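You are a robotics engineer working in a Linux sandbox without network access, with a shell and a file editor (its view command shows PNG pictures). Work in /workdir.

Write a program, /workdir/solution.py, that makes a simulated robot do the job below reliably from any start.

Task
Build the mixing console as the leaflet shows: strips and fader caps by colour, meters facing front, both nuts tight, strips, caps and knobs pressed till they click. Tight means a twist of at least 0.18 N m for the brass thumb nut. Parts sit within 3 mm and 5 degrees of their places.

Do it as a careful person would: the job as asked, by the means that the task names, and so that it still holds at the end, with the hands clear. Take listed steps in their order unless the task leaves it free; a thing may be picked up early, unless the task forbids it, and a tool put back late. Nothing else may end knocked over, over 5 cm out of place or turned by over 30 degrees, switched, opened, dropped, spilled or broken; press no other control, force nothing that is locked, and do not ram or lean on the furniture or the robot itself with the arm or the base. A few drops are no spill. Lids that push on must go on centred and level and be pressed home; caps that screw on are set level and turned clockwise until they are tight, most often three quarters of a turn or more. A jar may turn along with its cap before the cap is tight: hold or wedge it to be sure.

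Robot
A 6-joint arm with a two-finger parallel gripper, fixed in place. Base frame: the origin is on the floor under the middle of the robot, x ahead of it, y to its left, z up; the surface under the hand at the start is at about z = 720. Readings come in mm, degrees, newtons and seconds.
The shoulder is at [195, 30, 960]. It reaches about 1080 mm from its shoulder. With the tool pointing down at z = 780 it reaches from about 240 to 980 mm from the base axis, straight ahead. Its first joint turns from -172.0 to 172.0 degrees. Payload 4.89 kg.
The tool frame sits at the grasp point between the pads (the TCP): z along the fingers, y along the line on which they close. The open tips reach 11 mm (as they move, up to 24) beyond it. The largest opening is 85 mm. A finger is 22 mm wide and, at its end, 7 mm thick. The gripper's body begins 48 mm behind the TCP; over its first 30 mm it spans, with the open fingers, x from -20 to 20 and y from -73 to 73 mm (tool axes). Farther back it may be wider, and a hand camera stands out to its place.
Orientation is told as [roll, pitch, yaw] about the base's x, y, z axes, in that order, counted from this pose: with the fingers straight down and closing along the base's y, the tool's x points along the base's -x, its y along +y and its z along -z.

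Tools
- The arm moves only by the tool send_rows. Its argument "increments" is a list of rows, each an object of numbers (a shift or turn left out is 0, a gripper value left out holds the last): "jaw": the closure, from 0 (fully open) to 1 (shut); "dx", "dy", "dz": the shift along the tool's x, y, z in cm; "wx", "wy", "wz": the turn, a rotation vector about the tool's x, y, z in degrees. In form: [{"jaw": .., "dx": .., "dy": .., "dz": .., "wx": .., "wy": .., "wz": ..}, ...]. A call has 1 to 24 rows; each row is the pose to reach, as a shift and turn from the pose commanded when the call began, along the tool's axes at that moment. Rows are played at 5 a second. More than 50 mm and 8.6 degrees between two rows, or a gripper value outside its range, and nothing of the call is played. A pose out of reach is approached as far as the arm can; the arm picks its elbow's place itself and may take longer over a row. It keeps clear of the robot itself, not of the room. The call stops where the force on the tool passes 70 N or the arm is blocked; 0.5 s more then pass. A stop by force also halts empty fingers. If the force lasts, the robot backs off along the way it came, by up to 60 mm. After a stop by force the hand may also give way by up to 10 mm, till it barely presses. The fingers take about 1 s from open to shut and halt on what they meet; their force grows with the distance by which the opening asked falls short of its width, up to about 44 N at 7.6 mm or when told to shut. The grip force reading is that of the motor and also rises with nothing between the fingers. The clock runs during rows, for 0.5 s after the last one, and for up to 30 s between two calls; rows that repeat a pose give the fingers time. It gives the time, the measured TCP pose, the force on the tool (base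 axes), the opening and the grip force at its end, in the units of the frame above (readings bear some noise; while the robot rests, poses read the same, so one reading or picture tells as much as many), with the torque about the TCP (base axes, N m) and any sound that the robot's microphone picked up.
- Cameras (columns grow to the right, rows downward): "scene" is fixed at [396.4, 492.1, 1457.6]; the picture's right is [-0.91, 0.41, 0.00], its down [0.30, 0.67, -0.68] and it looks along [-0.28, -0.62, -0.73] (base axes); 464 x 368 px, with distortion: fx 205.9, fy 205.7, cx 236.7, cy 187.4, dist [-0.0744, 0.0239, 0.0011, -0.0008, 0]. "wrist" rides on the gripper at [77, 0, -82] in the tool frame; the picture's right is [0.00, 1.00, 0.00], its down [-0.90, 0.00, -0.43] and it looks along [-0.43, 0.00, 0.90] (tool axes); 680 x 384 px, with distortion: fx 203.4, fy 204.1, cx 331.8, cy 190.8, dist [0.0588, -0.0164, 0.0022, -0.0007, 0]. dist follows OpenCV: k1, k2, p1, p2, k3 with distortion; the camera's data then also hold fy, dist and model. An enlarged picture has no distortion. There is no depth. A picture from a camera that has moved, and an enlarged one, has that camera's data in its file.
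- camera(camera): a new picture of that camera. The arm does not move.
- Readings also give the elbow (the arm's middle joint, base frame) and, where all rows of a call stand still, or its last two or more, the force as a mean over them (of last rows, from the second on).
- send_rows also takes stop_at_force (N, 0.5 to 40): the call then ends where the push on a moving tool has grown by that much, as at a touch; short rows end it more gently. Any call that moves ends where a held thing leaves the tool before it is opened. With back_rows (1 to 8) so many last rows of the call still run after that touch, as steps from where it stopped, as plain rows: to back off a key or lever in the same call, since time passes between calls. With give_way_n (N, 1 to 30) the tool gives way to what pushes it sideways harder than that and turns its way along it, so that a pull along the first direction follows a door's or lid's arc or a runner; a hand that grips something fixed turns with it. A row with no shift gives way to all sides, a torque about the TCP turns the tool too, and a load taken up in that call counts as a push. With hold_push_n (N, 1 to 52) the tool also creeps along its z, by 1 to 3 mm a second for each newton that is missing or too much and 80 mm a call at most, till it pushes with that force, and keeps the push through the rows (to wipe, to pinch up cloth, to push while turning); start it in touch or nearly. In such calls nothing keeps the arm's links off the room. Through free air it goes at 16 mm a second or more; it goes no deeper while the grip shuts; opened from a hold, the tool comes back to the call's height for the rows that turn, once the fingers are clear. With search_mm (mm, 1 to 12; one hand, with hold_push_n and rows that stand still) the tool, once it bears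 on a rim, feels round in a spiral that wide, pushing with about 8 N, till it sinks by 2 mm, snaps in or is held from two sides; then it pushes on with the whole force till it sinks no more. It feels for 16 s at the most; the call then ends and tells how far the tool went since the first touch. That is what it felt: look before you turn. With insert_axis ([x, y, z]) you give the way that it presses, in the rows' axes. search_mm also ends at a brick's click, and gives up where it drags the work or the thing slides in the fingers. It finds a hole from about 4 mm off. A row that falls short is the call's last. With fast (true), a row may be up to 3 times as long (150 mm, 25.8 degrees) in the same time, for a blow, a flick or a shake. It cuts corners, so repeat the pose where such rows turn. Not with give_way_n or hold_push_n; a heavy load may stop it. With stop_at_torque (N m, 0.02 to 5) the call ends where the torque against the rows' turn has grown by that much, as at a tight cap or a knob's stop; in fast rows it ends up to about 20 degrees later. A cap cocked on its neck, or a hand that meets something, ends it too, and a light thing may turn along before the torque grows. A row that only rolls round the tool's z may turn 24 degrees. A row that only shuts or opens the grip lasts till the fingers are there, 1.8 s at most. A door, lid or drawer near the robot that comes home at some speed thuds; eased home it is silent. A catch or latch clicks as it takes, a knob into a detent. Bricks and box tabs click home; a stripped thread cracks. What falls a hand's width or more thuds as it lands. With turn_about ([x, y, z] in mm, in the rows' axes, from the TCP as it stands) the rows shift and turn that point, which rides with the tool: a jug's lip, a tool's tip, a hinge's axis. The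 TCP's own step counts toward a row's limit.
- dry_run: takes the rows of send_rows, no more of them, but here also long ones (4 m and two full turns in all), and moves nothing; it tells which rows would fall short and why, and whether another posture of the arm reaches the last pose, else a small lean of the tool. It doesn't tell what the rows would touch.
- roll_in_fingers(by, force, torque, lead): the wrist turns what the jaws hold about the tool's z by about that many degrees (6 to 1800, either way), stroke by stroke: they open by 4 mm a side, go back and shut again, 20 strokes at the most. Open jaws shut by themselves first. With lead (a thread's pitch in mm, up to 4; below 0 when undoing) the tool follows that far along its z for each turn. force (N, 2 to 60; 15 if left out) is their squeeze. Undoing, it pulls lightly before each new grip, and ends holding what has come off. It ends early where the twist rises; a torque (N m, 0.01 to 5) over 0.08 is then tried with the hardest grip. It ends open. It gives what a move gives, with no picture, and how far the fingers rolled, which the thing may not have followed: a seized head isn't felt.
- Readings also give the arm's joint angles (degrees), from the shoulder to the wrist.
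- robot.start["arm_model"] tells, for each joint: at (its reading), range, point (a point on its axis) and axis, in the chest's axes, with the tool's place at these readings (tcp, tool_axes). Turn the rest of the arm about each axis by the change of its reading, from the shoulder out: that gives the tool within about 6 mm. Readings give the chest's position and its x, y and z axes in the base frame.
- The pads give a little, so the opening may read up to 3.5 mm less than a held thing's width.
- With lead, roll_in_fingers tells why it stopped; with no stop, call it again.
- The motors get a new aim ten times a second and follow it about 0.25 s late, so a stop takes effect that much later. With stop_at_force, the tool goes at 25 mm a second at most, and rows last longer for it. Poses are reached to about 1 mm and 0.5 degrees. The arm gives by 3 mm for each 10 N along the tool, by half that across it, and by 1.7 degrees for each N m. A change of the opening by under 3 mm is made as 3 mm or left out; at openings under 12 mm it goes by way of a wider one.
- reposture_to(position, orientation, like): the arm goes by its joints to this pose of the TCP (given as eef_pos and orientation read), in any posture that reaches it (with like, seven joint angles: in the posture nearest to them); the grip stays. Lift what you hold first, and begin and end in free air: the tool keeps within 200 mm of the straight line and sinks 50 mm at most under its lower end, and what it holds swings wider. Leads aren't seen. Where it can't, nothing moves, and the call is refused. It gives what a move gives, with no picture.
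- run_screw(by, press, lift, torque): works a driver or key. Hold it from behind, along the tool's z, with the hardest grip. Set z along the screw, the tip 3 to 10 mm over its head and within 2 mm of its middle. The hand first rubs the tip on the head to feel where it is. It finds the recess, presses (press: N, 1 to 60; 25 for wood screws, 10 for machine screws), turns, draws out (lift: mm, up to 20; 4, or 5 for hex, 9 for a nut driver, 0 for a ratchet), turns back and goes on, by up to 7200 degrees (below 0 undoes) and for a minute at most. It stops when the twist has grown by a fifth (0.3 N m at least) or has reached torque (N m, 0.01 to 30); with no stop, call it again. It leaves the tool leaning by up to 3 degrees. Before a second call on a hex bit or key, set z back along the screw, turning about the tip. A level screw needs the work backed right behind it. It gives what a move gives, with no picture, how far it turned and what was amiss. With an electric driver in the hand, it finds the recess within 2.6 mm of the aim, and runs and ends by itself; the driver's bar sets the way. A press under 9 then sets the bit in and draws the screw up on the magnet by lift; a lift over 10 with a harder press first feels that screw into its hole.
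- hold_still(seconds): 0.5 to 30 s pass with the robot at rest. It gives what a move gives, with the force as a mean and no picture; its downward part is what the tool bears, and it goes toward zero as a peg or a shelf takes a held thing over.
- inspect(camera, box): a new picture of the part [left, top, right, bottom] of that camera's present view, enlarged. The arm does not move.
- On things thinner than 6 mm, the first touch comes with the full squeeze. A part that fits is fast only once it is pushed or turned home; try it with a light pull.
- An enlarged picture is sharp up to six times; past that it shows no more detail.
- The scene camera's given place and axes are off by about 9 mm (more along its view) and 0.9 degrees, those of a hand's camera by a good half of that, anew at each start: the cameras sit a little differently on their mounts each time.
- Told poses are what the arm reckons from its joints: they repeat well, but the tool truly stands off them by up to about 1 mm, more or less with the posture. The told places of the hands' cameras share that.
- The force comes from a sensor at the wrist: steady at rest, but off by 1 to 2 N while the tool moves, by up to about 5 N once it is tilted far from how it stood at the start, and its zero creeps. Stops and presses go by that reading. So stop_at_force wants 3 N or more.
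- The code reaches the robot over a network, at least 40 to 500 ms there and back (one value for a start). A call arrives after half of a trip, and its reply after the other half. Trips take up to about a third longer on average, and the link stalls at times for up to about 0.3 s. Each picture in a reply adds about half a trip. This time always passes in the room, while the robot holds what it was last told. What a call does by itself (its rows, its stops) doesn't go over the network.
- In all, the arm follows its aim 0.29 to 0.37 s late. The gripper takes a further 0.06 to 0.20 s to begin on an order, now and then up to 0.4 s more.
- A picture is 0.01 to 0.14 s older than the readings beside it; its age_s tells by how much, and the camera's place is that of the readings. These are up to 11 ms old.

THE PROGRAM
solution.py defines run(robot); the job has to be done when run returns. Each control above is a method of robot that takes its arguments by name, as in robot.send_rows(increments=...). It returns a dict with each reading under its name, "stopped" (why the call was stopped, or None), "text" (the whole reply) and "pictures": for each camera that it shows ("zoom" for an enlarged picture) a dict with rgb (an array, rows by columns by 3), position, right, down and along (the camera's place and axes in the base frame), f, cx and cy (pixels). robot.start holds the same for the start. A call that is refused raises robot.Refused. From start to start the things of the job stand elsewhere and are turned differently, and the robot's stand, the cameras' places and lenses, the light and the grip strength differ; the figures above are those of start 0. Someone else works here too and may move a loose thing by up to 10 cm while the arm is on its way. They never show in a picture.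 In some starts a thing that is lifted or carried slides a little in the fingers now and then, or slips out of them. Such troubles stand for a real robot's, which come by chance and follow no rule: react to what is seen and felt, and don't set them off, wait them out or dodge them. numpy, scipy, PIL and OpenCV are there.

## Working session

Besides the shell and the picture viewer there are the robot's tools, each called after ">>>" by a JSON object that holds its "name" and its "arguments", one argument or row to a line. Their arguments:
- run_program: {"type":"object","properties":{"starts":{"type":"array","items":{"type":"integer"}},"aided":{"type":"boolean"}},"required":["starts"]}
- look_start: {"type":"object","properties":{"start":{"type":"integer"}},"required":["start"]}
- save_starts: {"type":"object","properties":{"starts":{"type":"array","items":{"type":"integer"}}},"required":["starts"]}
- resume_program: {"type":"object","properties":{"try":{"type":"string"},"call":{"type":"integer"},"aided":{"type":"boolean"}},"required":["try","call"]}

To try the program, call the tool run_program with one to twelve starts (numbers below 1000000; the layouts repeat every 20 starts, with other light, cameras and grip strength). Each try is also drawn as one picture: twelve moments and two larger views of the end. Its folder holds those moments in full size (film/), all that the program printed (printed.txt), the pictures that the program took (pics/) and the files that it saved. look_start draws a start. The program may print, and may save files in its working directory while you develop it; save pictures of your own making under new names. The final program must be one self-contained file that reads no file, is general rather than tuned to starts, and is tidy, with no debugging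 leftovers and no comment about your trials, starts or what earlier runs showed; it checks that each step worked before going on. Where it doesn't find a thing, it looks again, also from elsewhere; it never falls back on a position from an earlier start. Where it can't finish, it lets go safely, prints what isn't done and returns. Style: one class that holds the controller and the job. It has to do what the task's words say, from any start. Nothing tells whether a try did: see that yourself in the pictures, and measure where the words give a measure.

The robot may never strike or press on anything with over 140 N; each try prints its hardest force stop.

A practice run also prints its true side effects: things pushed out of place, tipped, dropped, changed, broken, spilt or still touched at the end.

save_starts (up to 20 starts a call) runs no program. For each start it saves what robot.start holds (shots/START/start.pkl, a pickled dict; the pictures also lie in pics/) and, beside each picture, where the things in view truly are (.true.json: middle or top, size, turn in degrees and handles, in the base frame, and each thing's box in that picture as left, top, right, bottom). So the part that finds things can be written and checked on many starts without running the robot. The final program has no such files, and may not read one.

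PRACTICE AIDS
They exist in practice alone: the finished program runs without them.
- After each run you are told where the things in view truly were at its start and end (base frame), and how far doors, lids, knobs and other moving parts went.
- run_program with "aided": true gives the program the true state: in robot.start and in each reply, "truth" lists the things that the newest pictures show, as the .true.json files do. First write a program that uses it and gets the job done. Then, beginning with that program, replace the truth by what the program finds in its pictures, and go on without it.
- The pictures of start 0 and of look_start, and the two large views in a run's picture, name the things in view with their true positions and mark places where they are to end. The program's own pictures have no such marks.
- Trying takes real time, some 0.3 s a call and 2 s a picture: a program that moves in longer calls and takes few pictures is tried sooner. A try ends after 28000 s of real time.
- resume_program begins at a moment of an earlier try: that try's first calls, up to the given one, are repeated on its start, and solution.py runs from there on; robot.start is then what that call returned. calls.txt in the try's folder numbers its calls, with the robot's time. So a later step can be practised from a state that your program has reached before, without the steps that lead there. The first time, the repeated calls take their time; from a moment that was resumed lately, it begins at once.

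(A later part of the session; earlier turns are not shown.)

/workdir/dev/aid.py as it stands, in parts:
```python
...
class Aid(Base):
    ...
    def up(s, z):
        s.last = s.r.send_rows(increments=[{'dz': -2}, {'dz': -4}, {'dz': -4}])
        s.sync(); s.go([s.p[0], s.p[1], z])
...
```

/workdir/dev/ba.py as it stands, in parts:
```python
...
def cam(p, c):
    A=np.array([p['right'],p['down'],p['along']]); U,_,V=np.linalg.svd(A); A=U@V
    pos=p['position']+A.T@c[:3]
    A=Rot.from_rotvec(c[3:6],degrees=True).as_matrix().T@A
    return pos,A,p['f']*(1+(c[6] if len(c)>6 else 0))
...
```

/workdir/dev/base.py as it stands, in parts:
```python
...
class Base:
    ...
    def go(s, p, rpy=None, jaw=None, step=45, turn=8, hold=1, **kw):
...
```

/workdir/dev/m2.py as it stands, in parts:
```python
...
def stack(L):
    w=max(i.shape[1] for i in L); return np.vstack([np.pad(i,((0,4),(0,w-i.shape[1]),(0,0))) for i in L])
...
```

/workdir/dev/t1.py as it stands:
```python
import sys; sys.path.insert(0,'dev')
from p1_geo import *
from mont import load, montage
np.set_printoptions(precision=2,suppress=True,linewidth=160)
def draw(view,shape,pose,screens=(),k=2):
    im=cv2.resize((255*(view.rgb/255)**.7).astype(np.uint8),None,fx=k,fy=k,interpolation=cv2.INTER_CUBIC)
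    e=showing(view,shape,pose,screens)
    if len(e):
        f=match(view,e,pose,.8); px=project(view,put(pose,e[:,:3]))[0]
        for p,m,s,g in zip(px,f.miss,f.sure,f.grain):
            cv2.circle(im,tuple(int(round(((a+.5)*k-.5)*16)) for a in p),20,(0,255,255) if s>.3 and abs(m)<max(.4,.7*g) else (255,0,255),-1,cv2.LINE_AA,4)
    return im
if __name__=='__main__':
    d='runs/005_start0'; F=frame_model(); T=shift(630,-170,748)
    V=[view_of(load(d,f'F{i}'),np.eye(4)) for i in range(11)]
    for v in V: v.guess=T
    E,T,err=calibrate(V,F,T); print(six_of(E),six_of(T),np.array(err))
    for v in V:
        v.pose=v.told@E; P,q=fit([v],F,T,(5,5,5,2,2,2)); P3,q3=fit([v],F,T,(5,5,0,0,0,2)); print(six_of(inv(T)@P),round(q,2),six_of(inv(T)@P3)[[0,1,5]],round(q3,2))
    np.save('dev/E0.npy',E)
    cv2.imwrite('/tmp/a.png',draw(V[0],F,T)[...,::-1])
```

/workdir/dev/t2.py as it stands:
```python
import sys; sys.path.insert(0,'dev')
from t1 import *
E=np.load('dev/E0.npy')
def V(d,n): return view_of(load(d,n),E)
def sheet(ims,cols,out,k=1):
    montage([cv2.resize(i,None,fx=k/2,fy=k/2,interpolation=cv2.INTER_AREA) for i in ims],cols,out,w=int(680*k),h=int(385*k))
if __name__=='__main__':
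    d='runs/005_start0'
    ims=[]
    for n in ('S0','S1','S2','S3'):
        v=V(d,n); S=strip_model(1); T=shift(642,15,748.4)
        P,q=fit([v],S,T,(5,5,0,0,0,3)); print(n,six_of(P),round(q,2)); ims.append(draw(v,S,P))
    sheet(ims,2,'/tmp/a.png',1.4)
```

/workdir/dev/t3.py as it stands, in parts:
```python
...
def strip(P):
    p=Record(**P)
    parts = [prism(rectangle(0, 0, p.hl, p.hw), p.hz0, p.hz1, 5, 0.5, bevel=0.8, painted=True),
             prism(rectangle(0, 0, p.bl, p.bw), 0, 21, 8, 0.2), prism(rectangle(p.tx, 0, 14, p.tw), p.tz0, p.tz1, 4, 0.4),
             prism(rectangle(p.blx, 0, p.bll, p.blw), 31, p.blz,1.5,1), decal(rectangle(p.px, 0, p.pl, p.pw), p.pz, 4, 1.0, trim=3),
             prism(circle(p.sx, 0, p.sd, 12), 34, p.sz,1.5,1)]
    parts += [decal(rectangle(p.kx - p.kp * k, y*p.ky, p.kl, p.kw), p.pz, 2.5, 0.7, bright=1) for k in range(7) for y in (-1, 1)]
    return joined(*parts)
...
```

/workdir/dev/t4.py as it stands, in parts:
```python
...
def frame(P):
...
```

```bash
cd /workdir; cat > dev/p1_geo.py <<'E'
"""Builds the mixing console: strips, meter bridge, nuts, fader caps and knobs, in the leaflet's order.

Every thing is found by matching a model of its edges to pictures of the hand camera. A part is looked at just
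before it is gripped, again in the fingers together with its place, and once more when it has been let go.
Lengths are in mm, angles in degrees. A thing's axes are x to its back, y to its left and z up, from its foot.
"""
from types import SimpleNamespace as Record

import cv2
import numpy as np
from scipy import fft
from scipy.optimize import least_squares
from scipy.spatial.transform import Rotation

X, Y, Z = np.eye(3)
DOWN = np.diag([-1.0, 1.0, -1.0, 1.0])      # the tool's axes with the fingers straight down
TABLE = 720.0
BOARD = 28.0                                # thickness of the board that the kit lies on
HUES = {'red': 2, 'yellow': 46, 'green': 130, 'blue': 218}
COLOURS = (*HUES, 'white')

# Places on the console frame.
DECK = 34.0
LABEL_X = -81.6
BAYS = [(-15.0, 92.0 - 46.0 * i, 14.0) for i in range(5)]
BRIDGE_SEAT = (66.4, 0.0, 38.0)
STUDS = [(69.4, 108.0, 43.0), (69.4, -108.0, 43.0)]
THREAD = 7.0                                # length of the thread that a nut runs down, at 1 mm a turn
# Places on a strip.
BLADE = (-30.0, 0.0, 33.0)
SHAFT = (40.0, 0.0, 33.0)


# ---------------------------------------------------------------- poses

def shift(x=0.0, y=0.0, z=0.0):
    pose = np.eye(4)
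    pose[:3, 3] = x, y, z
    return pose


def turn(x=0.0, y=0.0, z=0.0):
    pose = np.eye(4)
    pose[:3, :3] = Rotation.from_rotvec([x, y, z], degrees=True).as_matrix()
    return pose


def step(six):
    """The pose made of a shift and a rotation vector."""
    return shift(*six[:3]) @ turn(*six[3:])


def six_of(pose):
    return np.r_[pose[:3, 3], Rotation.from_matrix(pose[:3, :3]).as_rotvec(degrees=True)]


def inv(pose):
    return np.linalg.inv(pose)


def put(pose, points):
    return np.asarray(points, float) @ pose[:3, :3].T + pose[:3, 3]


def unit(vectors):
    return vectors / np.maximum(np.linalg.norm(vectors, axis=-1, keepdims=True), 1e-9)


def wrap(angle):
    return (angle + 180.0) % 360.0 - 180.0


def heading(pose):
    """The direction of the x axis seen from above."""
    return float(np.degrees(np.arctan2(-pose[0, 1] + pose[1, 0], pose[1, 1] + pose[0, 0])))


def lean(pose):
    """The angle between the z axis and straight up."""
    return float(np.degrees(np.arccos(np.clip(pose[2, 2], -1, 1))))


def apart(one, other):
    """The distance and the angle between two poses."""
    six = six_of(inv(one) @ other)
    return np.linalg.norm(six[:3]), np.linalg.norm(six[3:])


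def at_height(pose, z):
    return shift(z=z - pose[2, 3]) @ pose


# ---------------------------------------------------------------- models
# A model has solids (convex, for hiding and for clearance), edge samples and colour samples. An edge sample is a
# point, its direction, the normals of its two faces, the way to its brighter side (if sure), whether it shows
# only as an outline, and a weight. A colour sample is a point and its face's normal.

def rectangle(x, y, long, wide):
    return np.array([x, y]) + np.array([[1, -1], [1, 1], [-1, 1], [-1, -1]]) * [long / 2, wide / 2]


def circle(x, y, diameter, sides=24):
    angles = np.arange(sides) * 2 * np.pi / sides
    return np.array([x, y]) + np.c_[np.cos(angles), np.sin(angles)] * diameter / 2 * (1 + 3.3 / sides ** 2)


def edge(a, b, face, other, pitch, weight, bright=(0, 0, 0), outline=False, trim=0.0):
    length = np.linalg.norm(b - a)
    count = max(1, round((length - 2 * trim) / pitch))
    along = (b - a) / length
    places = trim + (np.arange(count) + 0.5) / count * (length - 2 * trim)
    return [np.r_[a + s * along, along, face, other, bright, outline, weight] for s in places]


def sides_of(outline, z):
    corners = np.c_[outline, np.full(len(outline), float(z))]
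    for a, b in zip(corners, np.roll(corners, -1, 0)):
        yield a, b, unit(np.cross(b - a, Z))


def model(edges=(), solids=(), paint=()):
    return Record(edges=np.reshape(edges, (-1, 17)), solids=list(solids), paint=np.reshape(paint, (-1, 6)))


def prism(outline, low, high, pitch=3.0, weight=0.0, bevel=0.0, painted=False):
    """An upright solid; its edges count only if it has a weight."""
    sides = list(sides_of(outline, low))
    rise, inset, edges, paint = (high - low) * Z, 0.3 * bevel, [], []
    for i, (a, b, out) in enumerate(sides):
        before = sides[i - 1][2]
        for lift, face in ((0, -Z), (rise, Z)):
            move = lift - inset * (out + face)
            edges += edge(a + move, b + move, out, face, pitch, weight, trim=bevel)
        foot = a - inset * (out + before)
        edges += edge(foot, foot + rise, out, before, pitch, weight, outline=len(sides) > 4, trim=bevel)
        paint += [np.r_[a + s * (b - a) + rise / 2, out] for s in (0.25, 0.5, 0.75)]
    planes = np.array([np.r_[out, -out @ a] for a, _, out in sides] + [np.r_[Z, -high], np.r_[-Z, low]])
    corners = np.array([a + lift for a, _, _ in sides for lift in (0, rise)])
    solid = Record(planes=planes + [0, 0, 0, inset + 0.45], corners=corners)
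    return model(edges if weight else (), [solid], paint if painted else ())


def decal(outline, z, pitch=3.0, weight=1.0, bright=0, trim=0.0):
    """A mark on a level face: bright is 1 if it is lighter than its ground, -1 if darker and 0 if unsure."""
    return model([row for a, b, out in sides_of(outline, z) if np.linalg.norm(b - a) > 2 * trim
                  for row in edge(a, b, Z, Z, pitch, weight, -bright * out, trim=trim)])


def spots(xs, ys, z, face=Z):
    return model(paint=[np.r_[x, y, z, face] for x in xs for y in ys])


def solids_at(pose, shape):
    back = inv(pose)
    return [Record(planes=solid.planes @ back, corners=put(pose, solid.corners)) for solid in shape.solids]


def placed(pose, shape):
    edges, paint = shape.edges.copy(), shape.paint.copy()
    for rows, end in ((edges, 15), (paint, 6)):
        rows[:, :3] = put(pose, rows[:, :3])
        for k in range(3, end, 3):
            rows[:, k:k + 3] = rows[:, k:k + 3] @ pose[:3, :3].T
    return model(edges, solids_at(pose, shape), paint)


def joined(*shapes):
    return model(np.vstack([s.edges for s in shapes]), [solid for s in shapes for solid in s.solids],
                 np.vstack([s.paint for s in shapes]))


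def corners_of(shape, pose=np.eye(4)):
    return put(pose, np.vstack([solid.corners for solid in shape.solids]))


def frame_model():
    parts = [prism(rectangle(-80.3, 0, 19.4, 244), 0, DECK), prism(rectangle(65.3, 0, 49.4, 244), 0, DECK),
             prism(rectangle(75.8, 0, 28.4, 244), DECK, 38, 8, 0.15), prism(rectangle(0, 0, 180, 244), 0, 14)]
    for side in (1, -1):
        parts += [prism(rectangle(0, 128 * side, 184.2, 12.4), 0, 40.2, 8, 0.2, bevel=3),
                  prism(rectangle(-15, 114.3 * side, 111.3, 15.4), 0, DECK)]
    for x, y, _ in BAYS:
        parts += [decal(rectangle(LABEL_X, y, 12.4, 30.4), DECK + 0.4, 2.5, 1.0, bright=1, trim=2.5),
                  decal(rectangle(-5, y, 50.2, 8.2), 14.7, 5, 0.7, bright=1, trim=1),
                  decal(rectangle(x, y, 111.3, 29.1), DECK, 8, 0.4, trim=3)]
    return joined(*parts, *(prism(rectangle(x, y - 23, 111.3, 16.9), 0, DECK) for x, y, _ in BAYS[:4]),
                  *(prism(circle(x, y, 5.6, 8), 38, 59) for x, y, _ in STUDS))


def strip_model(shaft):
    parts = [prism(rectangle(0, 0, 115.8, 32), 20.5, 31, 5, 0.5, bevel=0.8, painted=True),
             prism(rectangle(0, 0, 109, 27.2), 0, 21, 8, 0.1), prism(rectangle(65, 0, 14, 19.8), 20.5, 24, 4, 0.4),
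             prism(rectangle(BLADE[0], 0, 2.5, 5.8), 31, 42), decal(rectangle(-20, 0, 66, 26), 31.2, 4, 1.0, trim=3),
             spots((15, 31, 54), (-12, 12), 31), spots((-55.5,), (-8, 0, 8), 31), spots((54,), (-4, 4), 31),
             spots((-40, -20, 0), (-14.3, 14.3), 31)]
    parts += [decal(rectangle(7 - 9 * k, y, 1.25, 5.45), 31.2, 2.5, 0.7, bright=1) for k in range(7) for y in (-8, 8)]
    return joined(*parts, *[prism(circle(SHAFT[0], 0, 6, 8), 31, 44)] * shaft)


def dial_model():
    """The two meter dials on the housing's front."""
    flat = joined(*(joined(decal(rectangle(23.5, y, 24.6, 57), 0, 5, 0.6, bright=1, trim=3),
                           spots((14, 33), (y - 24, y + 24), 0)) for y in (-30.8, 30.8)))
    return placed(shift(-14.2) @ turn(y=-90), flat)


def bridge_model():
    holes = [decal(circle(3, y, 8, 12), 5.2, 3, 1.0) for _, y, _ in STUDS]
    return joined(prism(rectangle(0, 0, 38, 242.3), 0, 5.2, 6, 1.0), *holes, dial_model(),
                  prism(rectangle(1, 0, 30, 132), 5, 41.3, 6, 0.6, bevel=1.5))


def nut_model():
    return joined(prism(circle(0, 0, 28.2), 5, 14, 3, 0.6, painted=True), prism(circle(0, 0, 15), 0, 5, 3, 0.1),
                  decal(circle(0, 0, 6.3, 16), 14, 3, 1.0), spots((-7, 7), (-7, 7), 14),
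                  spots((-8, 8), (-8, 8), 5, -Z))


def cap_model():
    return joined(prism(rectangle(0, 0, 22.3, 14.3), 0, 13, 2, 0.6, bevel=1.2, painted=True),
                  decal(rectangle(0, 0, 1.6, 13.4), 13.3, 1.5, 1.0, trim=1), spots((-8, -4, 4, 8), (-4, 0, 4), 13))


def knob_model():
    return joined(prism(circle(0, 0, 16.3), 0, 13, 3, 0.4, painted=True), prism(circle(0, 0, 14), 13, 14.8),
                  decal(circle(0, 0, 13.6), 14.9, 3, 1.0, bright=1))


def tip_depth(gap):
    """How far the fingertips reach beyond the TCP."""
    return 24.0 - 57.0 * (1 - np.sqrt(1 - ((gap / 2 - 5) / 57) ** 2))


def finger_model(gap):
    """Pads, their backs, the links above them and the gripper's body, in the tool's axes."""
    tip, parts = tip_depth(gap), []
    for side in (1, -1):
        parts += [prism(rectangle(0, side * (gap / 2 + 3.5), 22, 7), tip - 38, tip),
                  prism(rectangle(0, side * (gap / 2 + 11), 18, 8), tip - 38, tip - 6),
                  prism(rectangle(0, side * (gap / 2 + 15), 28, 24), -48, tip - 32)]
    return joined(*parts, prism(rectangle(0, 0, 40, 146), -78, -48))


# ---------------------------------------------------------------- clearance

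def footprint(corners):
    """The outline seen from above, with its heights."""
    outline = cv2.convexHull(corners[:, :2].astype(np.float32))[:, 0].astype(float)
    middle = outline.mean(0)
    normals = unit((np.roll(outline, -1, 0) - outline)[:, ::-1] * [1, -1])
    return Record(outline=outline, normals=normals, reach=(outline * normals).sum(1), middle=middle,
                  radius=np.linalg.norm(outline - middle, axis=1).max(),
                  low=corners[:, 2].min(), high=corners[:, 2].max())


def gap_between(one, other, enough):
    if np.linalg.norm(one.middle - other.middle) > one.radius + other.radius + enough:
        return enough
    return min(enough, max(((b.outline @ a.normals.T).min(0) - a.reach).max() for a, b in ((one, other), (other, one))))


def clearance(solids, obstacles, enough=4.0):
    """The least room, up to enough, that solids have when they come straight down among the footprints."""
    prints = [footprint(solid.corners) for solid in solids]
    return min((gap_between(one, other, enough) for one in prints for other in obstacles if other.high > one.low),
               default=enough)


# ---------------------------------------------------------------- pictures

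def camera_pose(picture):
    u, _, v = np.linalg.svd(np.array([picture['right'], picture['down'], picture['along']], float).T)
    pose = shift(*picture['position'])
    pose[:3, :3] = u @ v
    return pose


def view_of(picture, mount_error):
    rgb = np.asarray(picture['rgb'], np.float32)
    told = camera_pose(picture)
    return Record(rgb=rgb, tone=np.sqrt(rgb + 8), told=told, pose=told @ mount_error, blurred={},
                  f=np.array([picture['f'], picture.get('fy', picture['f'])]), dist=picture.get('dist'),
                  centre=np.array([picture['cx'], picture['cy']]), size=np.array(rgb.shape[1::-1]))


def project(view, points, pose=None):
    """The pixels of points, and the size of a pixel there."""
    pose = view.pose if pose is None else pose
    local = (points - pose[:3, 3]) @ pose[:3, :3]
    depth = np.maximum(local[..., 2], 1.0)
    flat = local[..., :2] / depth[..., None]
    if view.dist is not None:
        k1, k2, p1, p2 = view.dist[:4]
        x, y = flat[..., 0], flat[..., 1]
        r2 = np.minimum(x * x + y * y, 3.5)
        radial = 1 + k1 * r2 + k2 * r2 * r2
        flat = np.stack([x * radial + 2 * p1 * x * y + p2 * (r2 + 2 * x * x),
                         y * radial + 2 * p2 * x * y + p1 * (r2 + 2 * y * y)], -1)
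    return flat * view.f + view.centre, depth / view.f[0]


def in_picture(view, pixels, margin=3):
    return ((pixels > margin) & (pixels < view.size - 1 - margin)).all(-1)


def sample(image, pixels):
    pixels = np.asarray(pixels, np.float32)
    return cv2.remap(image, pixels[..., 0], pixels[..., 1], cv2.INTER_LINEAR, borderMode=cv2.BORDER_REPLICATE)


def blurred(view, blur):
    blur = round(float(np.clip(blur, 0.7, 3.0)) * 3) / 3
    if blur not in view.blurred:
        view.blurred[blur] = cv2.GaussianBlur(view.tone, (0, 0), blur)
    return view.blurred[blur], blur


def hidden(eye, points, solids):
    """Which of the points lie behind one of the solids."""
    covered = np.zeros(len(points), bool)
    rays = points - eye
    for solid in solids:
        start = solid.planes[:, :3] @ eye + solid.planes[:, 3]
        slope = rays @ solid.planes[:, :3].T
        slope[np.abs(slope) < 1e-9] = 1e-9
        crossing = -start / slope
        enter = np.where(slope < 0, crossing, 0).max(1)
        leave = np.where(slope > 0, crossing, 1).min(1)
        covered |= enter < leave
    return covered


def facing(eye, shape):
    """The edge samples of a model that show from a point."""
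    edges = shape.edges
    sight = unit(eye - edges[:, :3])
    one, two = (edges[:, 6:9] * sight).sum(1), (edges[:, 9:12] * sight).sum(1)
    keep = np.where(edges[:, 15] > 0, (one > 0) != (two > 0), np.maximum(one, two) > 0.12)
    edges = edges[keep & (np.abs((edges[:, 3:6] * sight).sum(1)) < 0.97)]
    return edges[~hidden(eye, edges[:, :3], shape.solids)]


def showing(view, shape, pose, screens=()):
    """The edge samples of a model that the view can show, in the model's axes."""
    edges = facing(put(inv(pose), view.pose[:3, 3]), shape)
    edges = edges[in_picture(view, project(view, put(pose, edges[:, :3]))[0])]
    return edges[~hidden(view.pose[:3, 3], put(pose, edges[:, :3]), screens)]


def share_shown(view, shape, pose, screens=()):
    whole = facing(put(inv(pose), view.pose[:3, 3]), shape)
    return showing(view, shape, pose, screens)[:, 16].sum() / whole[:, 16].sum()


def paint_of(view, shape, pose, screens=()):
    """The colours that the view shows at a model's colour samples."""
    eye, paint = view.pose[:3, 3], placed(pose, shape)
    points = paint.paint[:, :3]
    pixels = project(view, points)[0]
    keep = ((paint.paint[:, 3:] * unit(eye - points)).sum(1) > 0.35) & in_picture(view, pixels)
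    keep &= ~hidden(eye, points, [*paint.solids, *screens])
    return sample(view.rgb, pixels[keep][None])[0] if keep.any() else np.zeros((0, 3), np.float32)


def colour_of(samples, white):
    """The name of the colour that samples show, given how white looks."""
    if len(samples) < 3:
        return None
    hue, saturation, value = cv2.cvtColor((samples / white).astype(np.float32)[None], cv2.COLOR_RGB2HSV)[0].T
    if np.percentile(value, 70) < 0.27:
        return 'black'
    strong = saturation > 0.3
    if strong.mean() < 0.3:
        return 'white'
    votes = {name: np.mean(np.abs(wrap(hue[strong] - wanted)) < 24) for name, wanted in HUES.items()}
    name = max(votes, key=votes.get)
    return name if votes[name] > 0.6 else None


def match(view, edges, pose, reach):
    """For each edge sample, the picture's nearest strong edge within reach, across its direction."""
    points = put(pose, edges[:, :3])
    pixels, grain = project(view, points)
    along = unit(project(view, put(pose, edges[:, :3] + 0.2 * edges[:, 3:6]))[0] - pixels)
    across = along[:, ::-1] * [1, -1]
    bright = ((project(view, put(pose, edges[:, :3] + 0.2 * edges[:, 12:15]))[0] - pixels) * across).sum(1)
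    span = max(reach / np.median(grain), 2.0)
    image, blur = blurred(view, span / 7)
    offsets = np.linspace(-span, span, 21)
    line = pixels[:, None] + offsets[:, None] * across[:, None]
    change = sum(sample(image, line + side * along[:, None] + blur * across[:, None])
                 - sample(image, line + side * along[:, None] - blur * across[:, None])
                 for side in (-1.2 * blur, 0, 1.2 * blur)) / 3
    strength = np.linalg.norm(change, axis=2)
    wrong_way = np.sign(bright)[:, None] * (change.max(2) + change.min(2)) < 0
    peaks = np.zeros(strength.shape, bool)
    peaks[:, 1:-1] = (strength[:, 1:-1] >= strength[:, :-2]) & (strength[:, 1:-1] > strength[:, 2:])
    worth = np.where(peaks & ~wrong_way, strength / (strength + 1.5), 0) * np.exp(-(offsets / span) ** 2)
    best, rows = np.clip(worth.argmax(1), 1, 19), np.arange(len(edges))
    before, here, after = (strength[rows, best + k] for k in (-1, 0, 1))
    fine = np.clip((after - before) / np.maximum(4 * here - 2 * before - 2 * after, 1e-6), -0.5, 0.5)
    offset = offsets[best] + fine * span / 10
    sure = np.where(worth[rows, best] > 0, np.clip((here - 0.25) / 0.6, 0, 1), 0)
    return Record(view=view, points=edges[:, :3], across=across, grain=grain, sure=sure, weight=edges[:, 16],
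                  target=pixels + offset[:, None] * across, miss=offset * grain)


def misses(found, pose, camera=None):
    pixels = project(found.view, put(pose, found.points), camera)[0]
    return ((pixels - found.target) * found.across).sum(1) * found.grain


def agreement(found):
    """The share of a model's edges that the picture bears out."""
    slack = np.maximum(0.4, 0.7 * found.grain)
    return float((found.weight * found.sure * np.exp(-(found.miss / slack) ** 4)).sum() / found.weight.sum())


def softened(errors, founds, scale):
    """Residuals in which far misses count little, and all samples of a view as some twenty free ones."""
    weight = np.concatenate([f.weight * f.sure for f in founds])
    weight = weight * 20 * len(founds) / max(weight.sum(), 1e-6)
    return np.sign(errors) * np.sqrt(weight * np.log1p((errors / scale) ** 2)) * scale / 0.15


def fit(views, shape, pose, freedom, screens=(), reaches=(2.5, 1.5, 1.0, 0.7), pivot=None):
    """Draws a model onto the edges of the views. freedom tells how far it may shift and turn about the pivot."""
    pivot = shift(*pose[:3, 3]) if pivot is None else pivot
    freedom, local = np.array(freedom, float), inv(pivot) @ pose
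    free = np.flatnonzero(freedom)

    def pose_at(values):
        six = np.zeros(6)
        six[free] = values * freedom[free]
        return pivot @ step(six) @ local

    def residuals(values):
        trial = pose_at(values)
        return np.r_[softened(np.concatenate([misses(found, trial) for found in founds]), founds, reach / 4), values]

    best = np.zeros(len(free))
    for reach in (*reaches, None):
        pose = pose_at(best)
        seen = [(view, showing(view, shape, pose, screens)) for view in views]
        founds = [match(view, edges, pose, reach or 0.8) for view, edges in seen if len(edges) >= 8]
        if not founds:
            return pose, 0.0
        if reach is None:
            return pose, float(np.mean([agreement(found) for found in founds]))
        best = least_squares(residuals, best, max_nfev=6).x


def edge_field(view, centre, half, height, grain):
    """The picture's edges on a level plane, as complex numbers that hold twice their direction."""
    ticks = np.arange(-half, half, grain)
    points = np.stack(np.broadcast_arrays(centre[0] + ticks[:, None], centre[1] + ticks[None], height), -1)
    pixels, fineness = project(view, points)
    flat = sample(blurred(view, 0.5 * grain / np.median(fineness))[0], pixels)
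    field = ((cv2.Sobel(flat, cv2.CV_32F, 0, 1) + 1j * cv2.Sobel(flat, cv2.CV_32F, 1, 0)) ** 2).sum(2) / 64
    size = np.sqrt(np.abs(field))
    field *= in_picture(view, pixels) / (size + 1e-3) / (size + 0.3)
    return cv2.GaussianBlur(field.real, (0, 0), 0.8) + 1j * cv2.GaussianBlur(field.imag, (0, 0), 0.8)


def likely_poses(view, shape, floor, centre, half, period, count):
    """Level poses on a floor where the picture holds the outlines that the model shows from above."""
    edges = facing(3000 * Z, shape)
    edges = edges[np.abs(edges[:, 5]) < 0.3]
    radius = np.linalg.norm(edges[:, :2], axis=1).max()
    grain = max(1.0, radius / 60)
    level = np.round(edges[:, 2] / 7)
    layers = [edges[level == k] for k in np.unique(level) if edges[level == k, 16].sum() > 0.15 * edges[:, 16].sum()]
    size = fft.next_fast_len(int(2 * (half + radius) / grain))
    half = (size - 0.5) * grain / 2
    spectra = [fft.fft2(edge_field(view, centre, half, floor + layer[:, 2].mean(), grain).astype(np.complex64))
               for layer in layers]
    best, best_yaw = np.full((size, size), -1.0), np.zeros((size, size))
    for yaw in np.arange(0, max(period, 1), np.degrees(2.2 * grain / radius)):
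        spin, product = np.exp(1j * np.radians(yaw)), 0
        for layer, spectrum in zip(layers, spectra):
            places = (layer[:, 0] + 1j * layer[:, 1]) * spin / grain
            stencil = np.zeros((size, size), np.complex64)
            np.add.at(stencil, (np.round(places.real).astype(int), np.round(places.imag).astype(int)),
                      -layer[:, 16] * ((layer[:, 3] + 1j * layer[:, 4]) * spin) ** 2)
            product = product + spectrum * np.conj(fft.fft2(stencil))
        score = fft.ifft2(product).real / sum(layer[:, 16].sum() for layer in layers)
        best_yaw[score > best] = yaw
        best = np.maximum(best, score)
    poses = []
    while len(poses) < count and best.max() > 0.22:
        i, j = np.unravel_index(best.argmax(), best.shape)
        poses.append(shift(centre[0] - half + i * grain, centre[1] - half + j * grain, floor) @ turn(z=best_yaw[i, j]))
        cv2.circle(best, (int(j), int(i)), int(7 / grain), -1, -1)
    return poses


def pointer_of(view, pose):
    """The heading of the dark line on a knob's top."""
    angles = np.radians(np.arange(0, 360, 3))
    rays = np.c_[np.cos(angles), np.sin(angles), 0 * angles]
    points = pose[:3, 3] + 14.9 * Z + np.linspace(2.0, 5.2, 6)[:, None, None] * rays
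    shade = sample(view.tone, project(view, points)[0]).sum((0, 2))
    line = np.roll(shade, 12) + np.roll(shade, -12) - np.roll(shade, 1) - np.roll(shade, -1)
    return float(np.degrees(angles[line.argmax()]))


def calibrate(views, shape, poses):
    """The camera's error on its mount and the pose of a level model, from its poses in views from several sides."""
    values, spread = np.zeros(10), np.array([6, 6, 6, 0.7, 0.7, 0.7, 50, 50, 50, 20])
    anchors = [match(view, showing(view, shape, pose), pose, 0.8) for view, pose in zip(views, poses)]
    start = shift(*poses[0][:3, 3]) @ turn(z=heading(poses[0]))

    def errors_at(values):
        pose = start @ shift(*values[6:9]) @ turn(z=values[9])
        return pose, [misses(found, pose, found.view.told @ step(values[:6])) for found in anchors]

    def residuals(values):
        return np.r_[softened(np.concatenate(errors_at(values)[1]), anchors, scale), values / spread]

    for scale in (5.0, 1.0, 0.3):
        values = least_squares(residuals, values).x
    pose, errors = errors_at(values)
    return step(values[:6]), pose, max(np.median(np.abs(error)) for error in errors)
E
cat > dev/t6.py <<'E'
import sys,time; sys.path.insert(0,'dev')
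from t2 import *
d='runs/005_start0'
K=dict(frame=(frame_model(),360),strip=(strip_model(0),360),bridge=(bridge_model(),360),nut=(nut_model(),0),cap=(cap_model(),180),knob=(knob_model(),0))
for n,c in (('F10',(630,-170)),('S0',(640,115)),('P0',(625,-440)),('P2',(625,-440)),('B0',(700,-440))):
    v=V(d,n)
    for k,(S,per) in K.items():
        t=time.time(); L=likely_poses(v,S,748.3,c,200,per,7); t1=time.time()
        R=[fit([v],S,T,(4,4,0,0,0,6*(per>0))) for T in L]
        print(n,k,f'{t1-t:.2f} {time.time()-t1:.2f}',[(six_of(T)[[0,1,5]].round(1).tolist(),round(q,2),colour_of(paint_of(v,S,T),np.array([225,222,212]))) if q>.5 else round(q,2) for T,q in R])
E
python3 dev/t6.py
```

```text
F10 frame 0.27 0.24 [([629.9, -169.9, 0.2], 0.95, None), ([630.0, -215.9, 0.2], 0.73, None), ([629.7, -123.9, 0.2], 0.75, None), 0.19, ([595.2, -170.0, -179.8], 0.54, None), 0.19, ([629.6, -77.9, 0.2], 0.69, None)]
F10 strip 0.50 0.13 [0.29, 0.19, 0.21, 0.14, 0.25, 0.13, 0.14]
F10 bridge 0.30 0.13 [0.22, 0.17, 0.24, 0.17, 0.21, 0.18, 0.41]
F10 nut 0.03 0.07 [0.37, 0.29, 0.26, 0.26, 0.41, 0.24, 0.4]
F10 cap 0.06 0.08 [0.32, 0.44, 0.36, 0.35, 0.28, 0.31, ([564.9, -223.5, 90.7], 0.51, 'black')]
F10 knob 0.02 0.07 [0.25, 0.32, 0.37, 0.3, 0.28, 0.31, 0.3]
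S0 frame 0.26 0.22 [0.23, 0.22, 0.1, 0.13, 0.13, 0.11, 0.2]
S0 strip 0.49 0.12 [([629.6, 165.2, 0.1], 0.96, 'white'), ([642.0, 15.1, 0.1], 0.96, 'yellow'), ([641.8, 65.1, 0.1], 0.93, 'blue'), ([629.7, 115.1, 0.1], 0.93, 'red'), ([629.4, 215.2, 0.1], 0.96, 'green'), ([602.0, 15.0, -179.9], 0.91, 'yellow'), ([589.7, 115.0, -179.9], 0.93, 'red')]
S0 bridge 0.29 0.09 [0.26, 0.25, 0.24, 0.21, 0.35, 0.23, 0.32]
S0 nut 0.03 0.07 [0.29, 0.32, 0.37, 0.23, 0.27, 0.31, 0.35]
S0 cap 0.06 0.08 [0.38, 0.28, 0.31, 0.35, 0.23, 0.26, 0.26]
S0 knob 0.02 0.07 [0.17, 0.15, 0.16, 0.2, 0.18, 0.16, 0.15]
P0 frame 0.26 0.00 []
P0 strip 0.51 0.00 []
P0 bridge 0.29 0.00 []
P0 nut 0.02 0.07 [([682.2, -465.2, 0.0], 0.95, 'white'), ([682.0, -394.9, 0.0], 0.96, 'yellow'), 0.28, 0.27, 0.23, 0.22, 0.24]
P0 cap 0.06 0.08 [0.47, ([564.8, -455.4, 168.3], 0.91, 'red'), ([564.9, -505.5, 11.8], 0.96, 'white'), 0.45, ([564.5, -355.2, -5.9], 0.91, 'yellow'), ([564.6, -405.3, 5.9], 0.88, 'blue'), 0.34]
P0 knob 0.02 0.07 [([625.0, -460.3, 0.0], 0.98, None), ([624.8, -410.1, 0.0], 0.99, None), ([625.1, -510.4, 0.0], 0.93, 'black'), ([624.7, -360.0, 0.0], 0.89, None), 0.45, 0.39, 0.41]
P2 frame 0.26 0.00 []
P2 strip 0.51 0.00 []
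P2 bridge 0.28 0.03 [0.16, 0.14]
P2 nut 0.03 0.07 [([682.2, -395.1, 0.0], 0.95, 'white'), ([682.4, -465.3, 0.0], 0.95, 'yellow'), 0.23, 0.12, 0.21, 0.23, 0.3]
P2 cap 0.06 0.08 [([565.1, -455.5, 168.3], 0.87, 'red'), ([565.2, -505.5, 11.7], 0.85, 'white'), ([565.0, -405.4, 6.1], 0.8, 'blue'), 0.36, 0.33, 0.31, 0.4]
P2 knob 0.02 0.07 [([625.1, -410.3, 0.0], 0.96, None), ([625.2, -460.3, 0.0], 0.9, 'black'), ([625.3, -510.4, 0.0], 0.78, 'black'), 0.32, 0.2, 0.31, 0.39]
B0 frame 0.25 0.00 []
B0 strip 0.50 0.00 []
B0 bridge 0.28 0.10 [([747.2, -458.2, 0.2], 0.78, None), 0.38, 0.36, 0.34, 0.35, 0.38, 0.49]
B0 nut 0.02 0.06 [([681.9, -465.2, 0.0], 0.95, 'yellow'), ([681.7, -395.1, 0.0], 0.93, 'yellow'), 0.25, 0.22, 0.21, 0.23]
B0 cap 0.06 0.08 [0.2, 0.22, 0.26, 0.24, 0.22, 0.19, 0.24]
B0 knob 0.02 0.07 [0.11, 0.34, 0.07, 0.13, 0.11, 0.12, 0.11]
```

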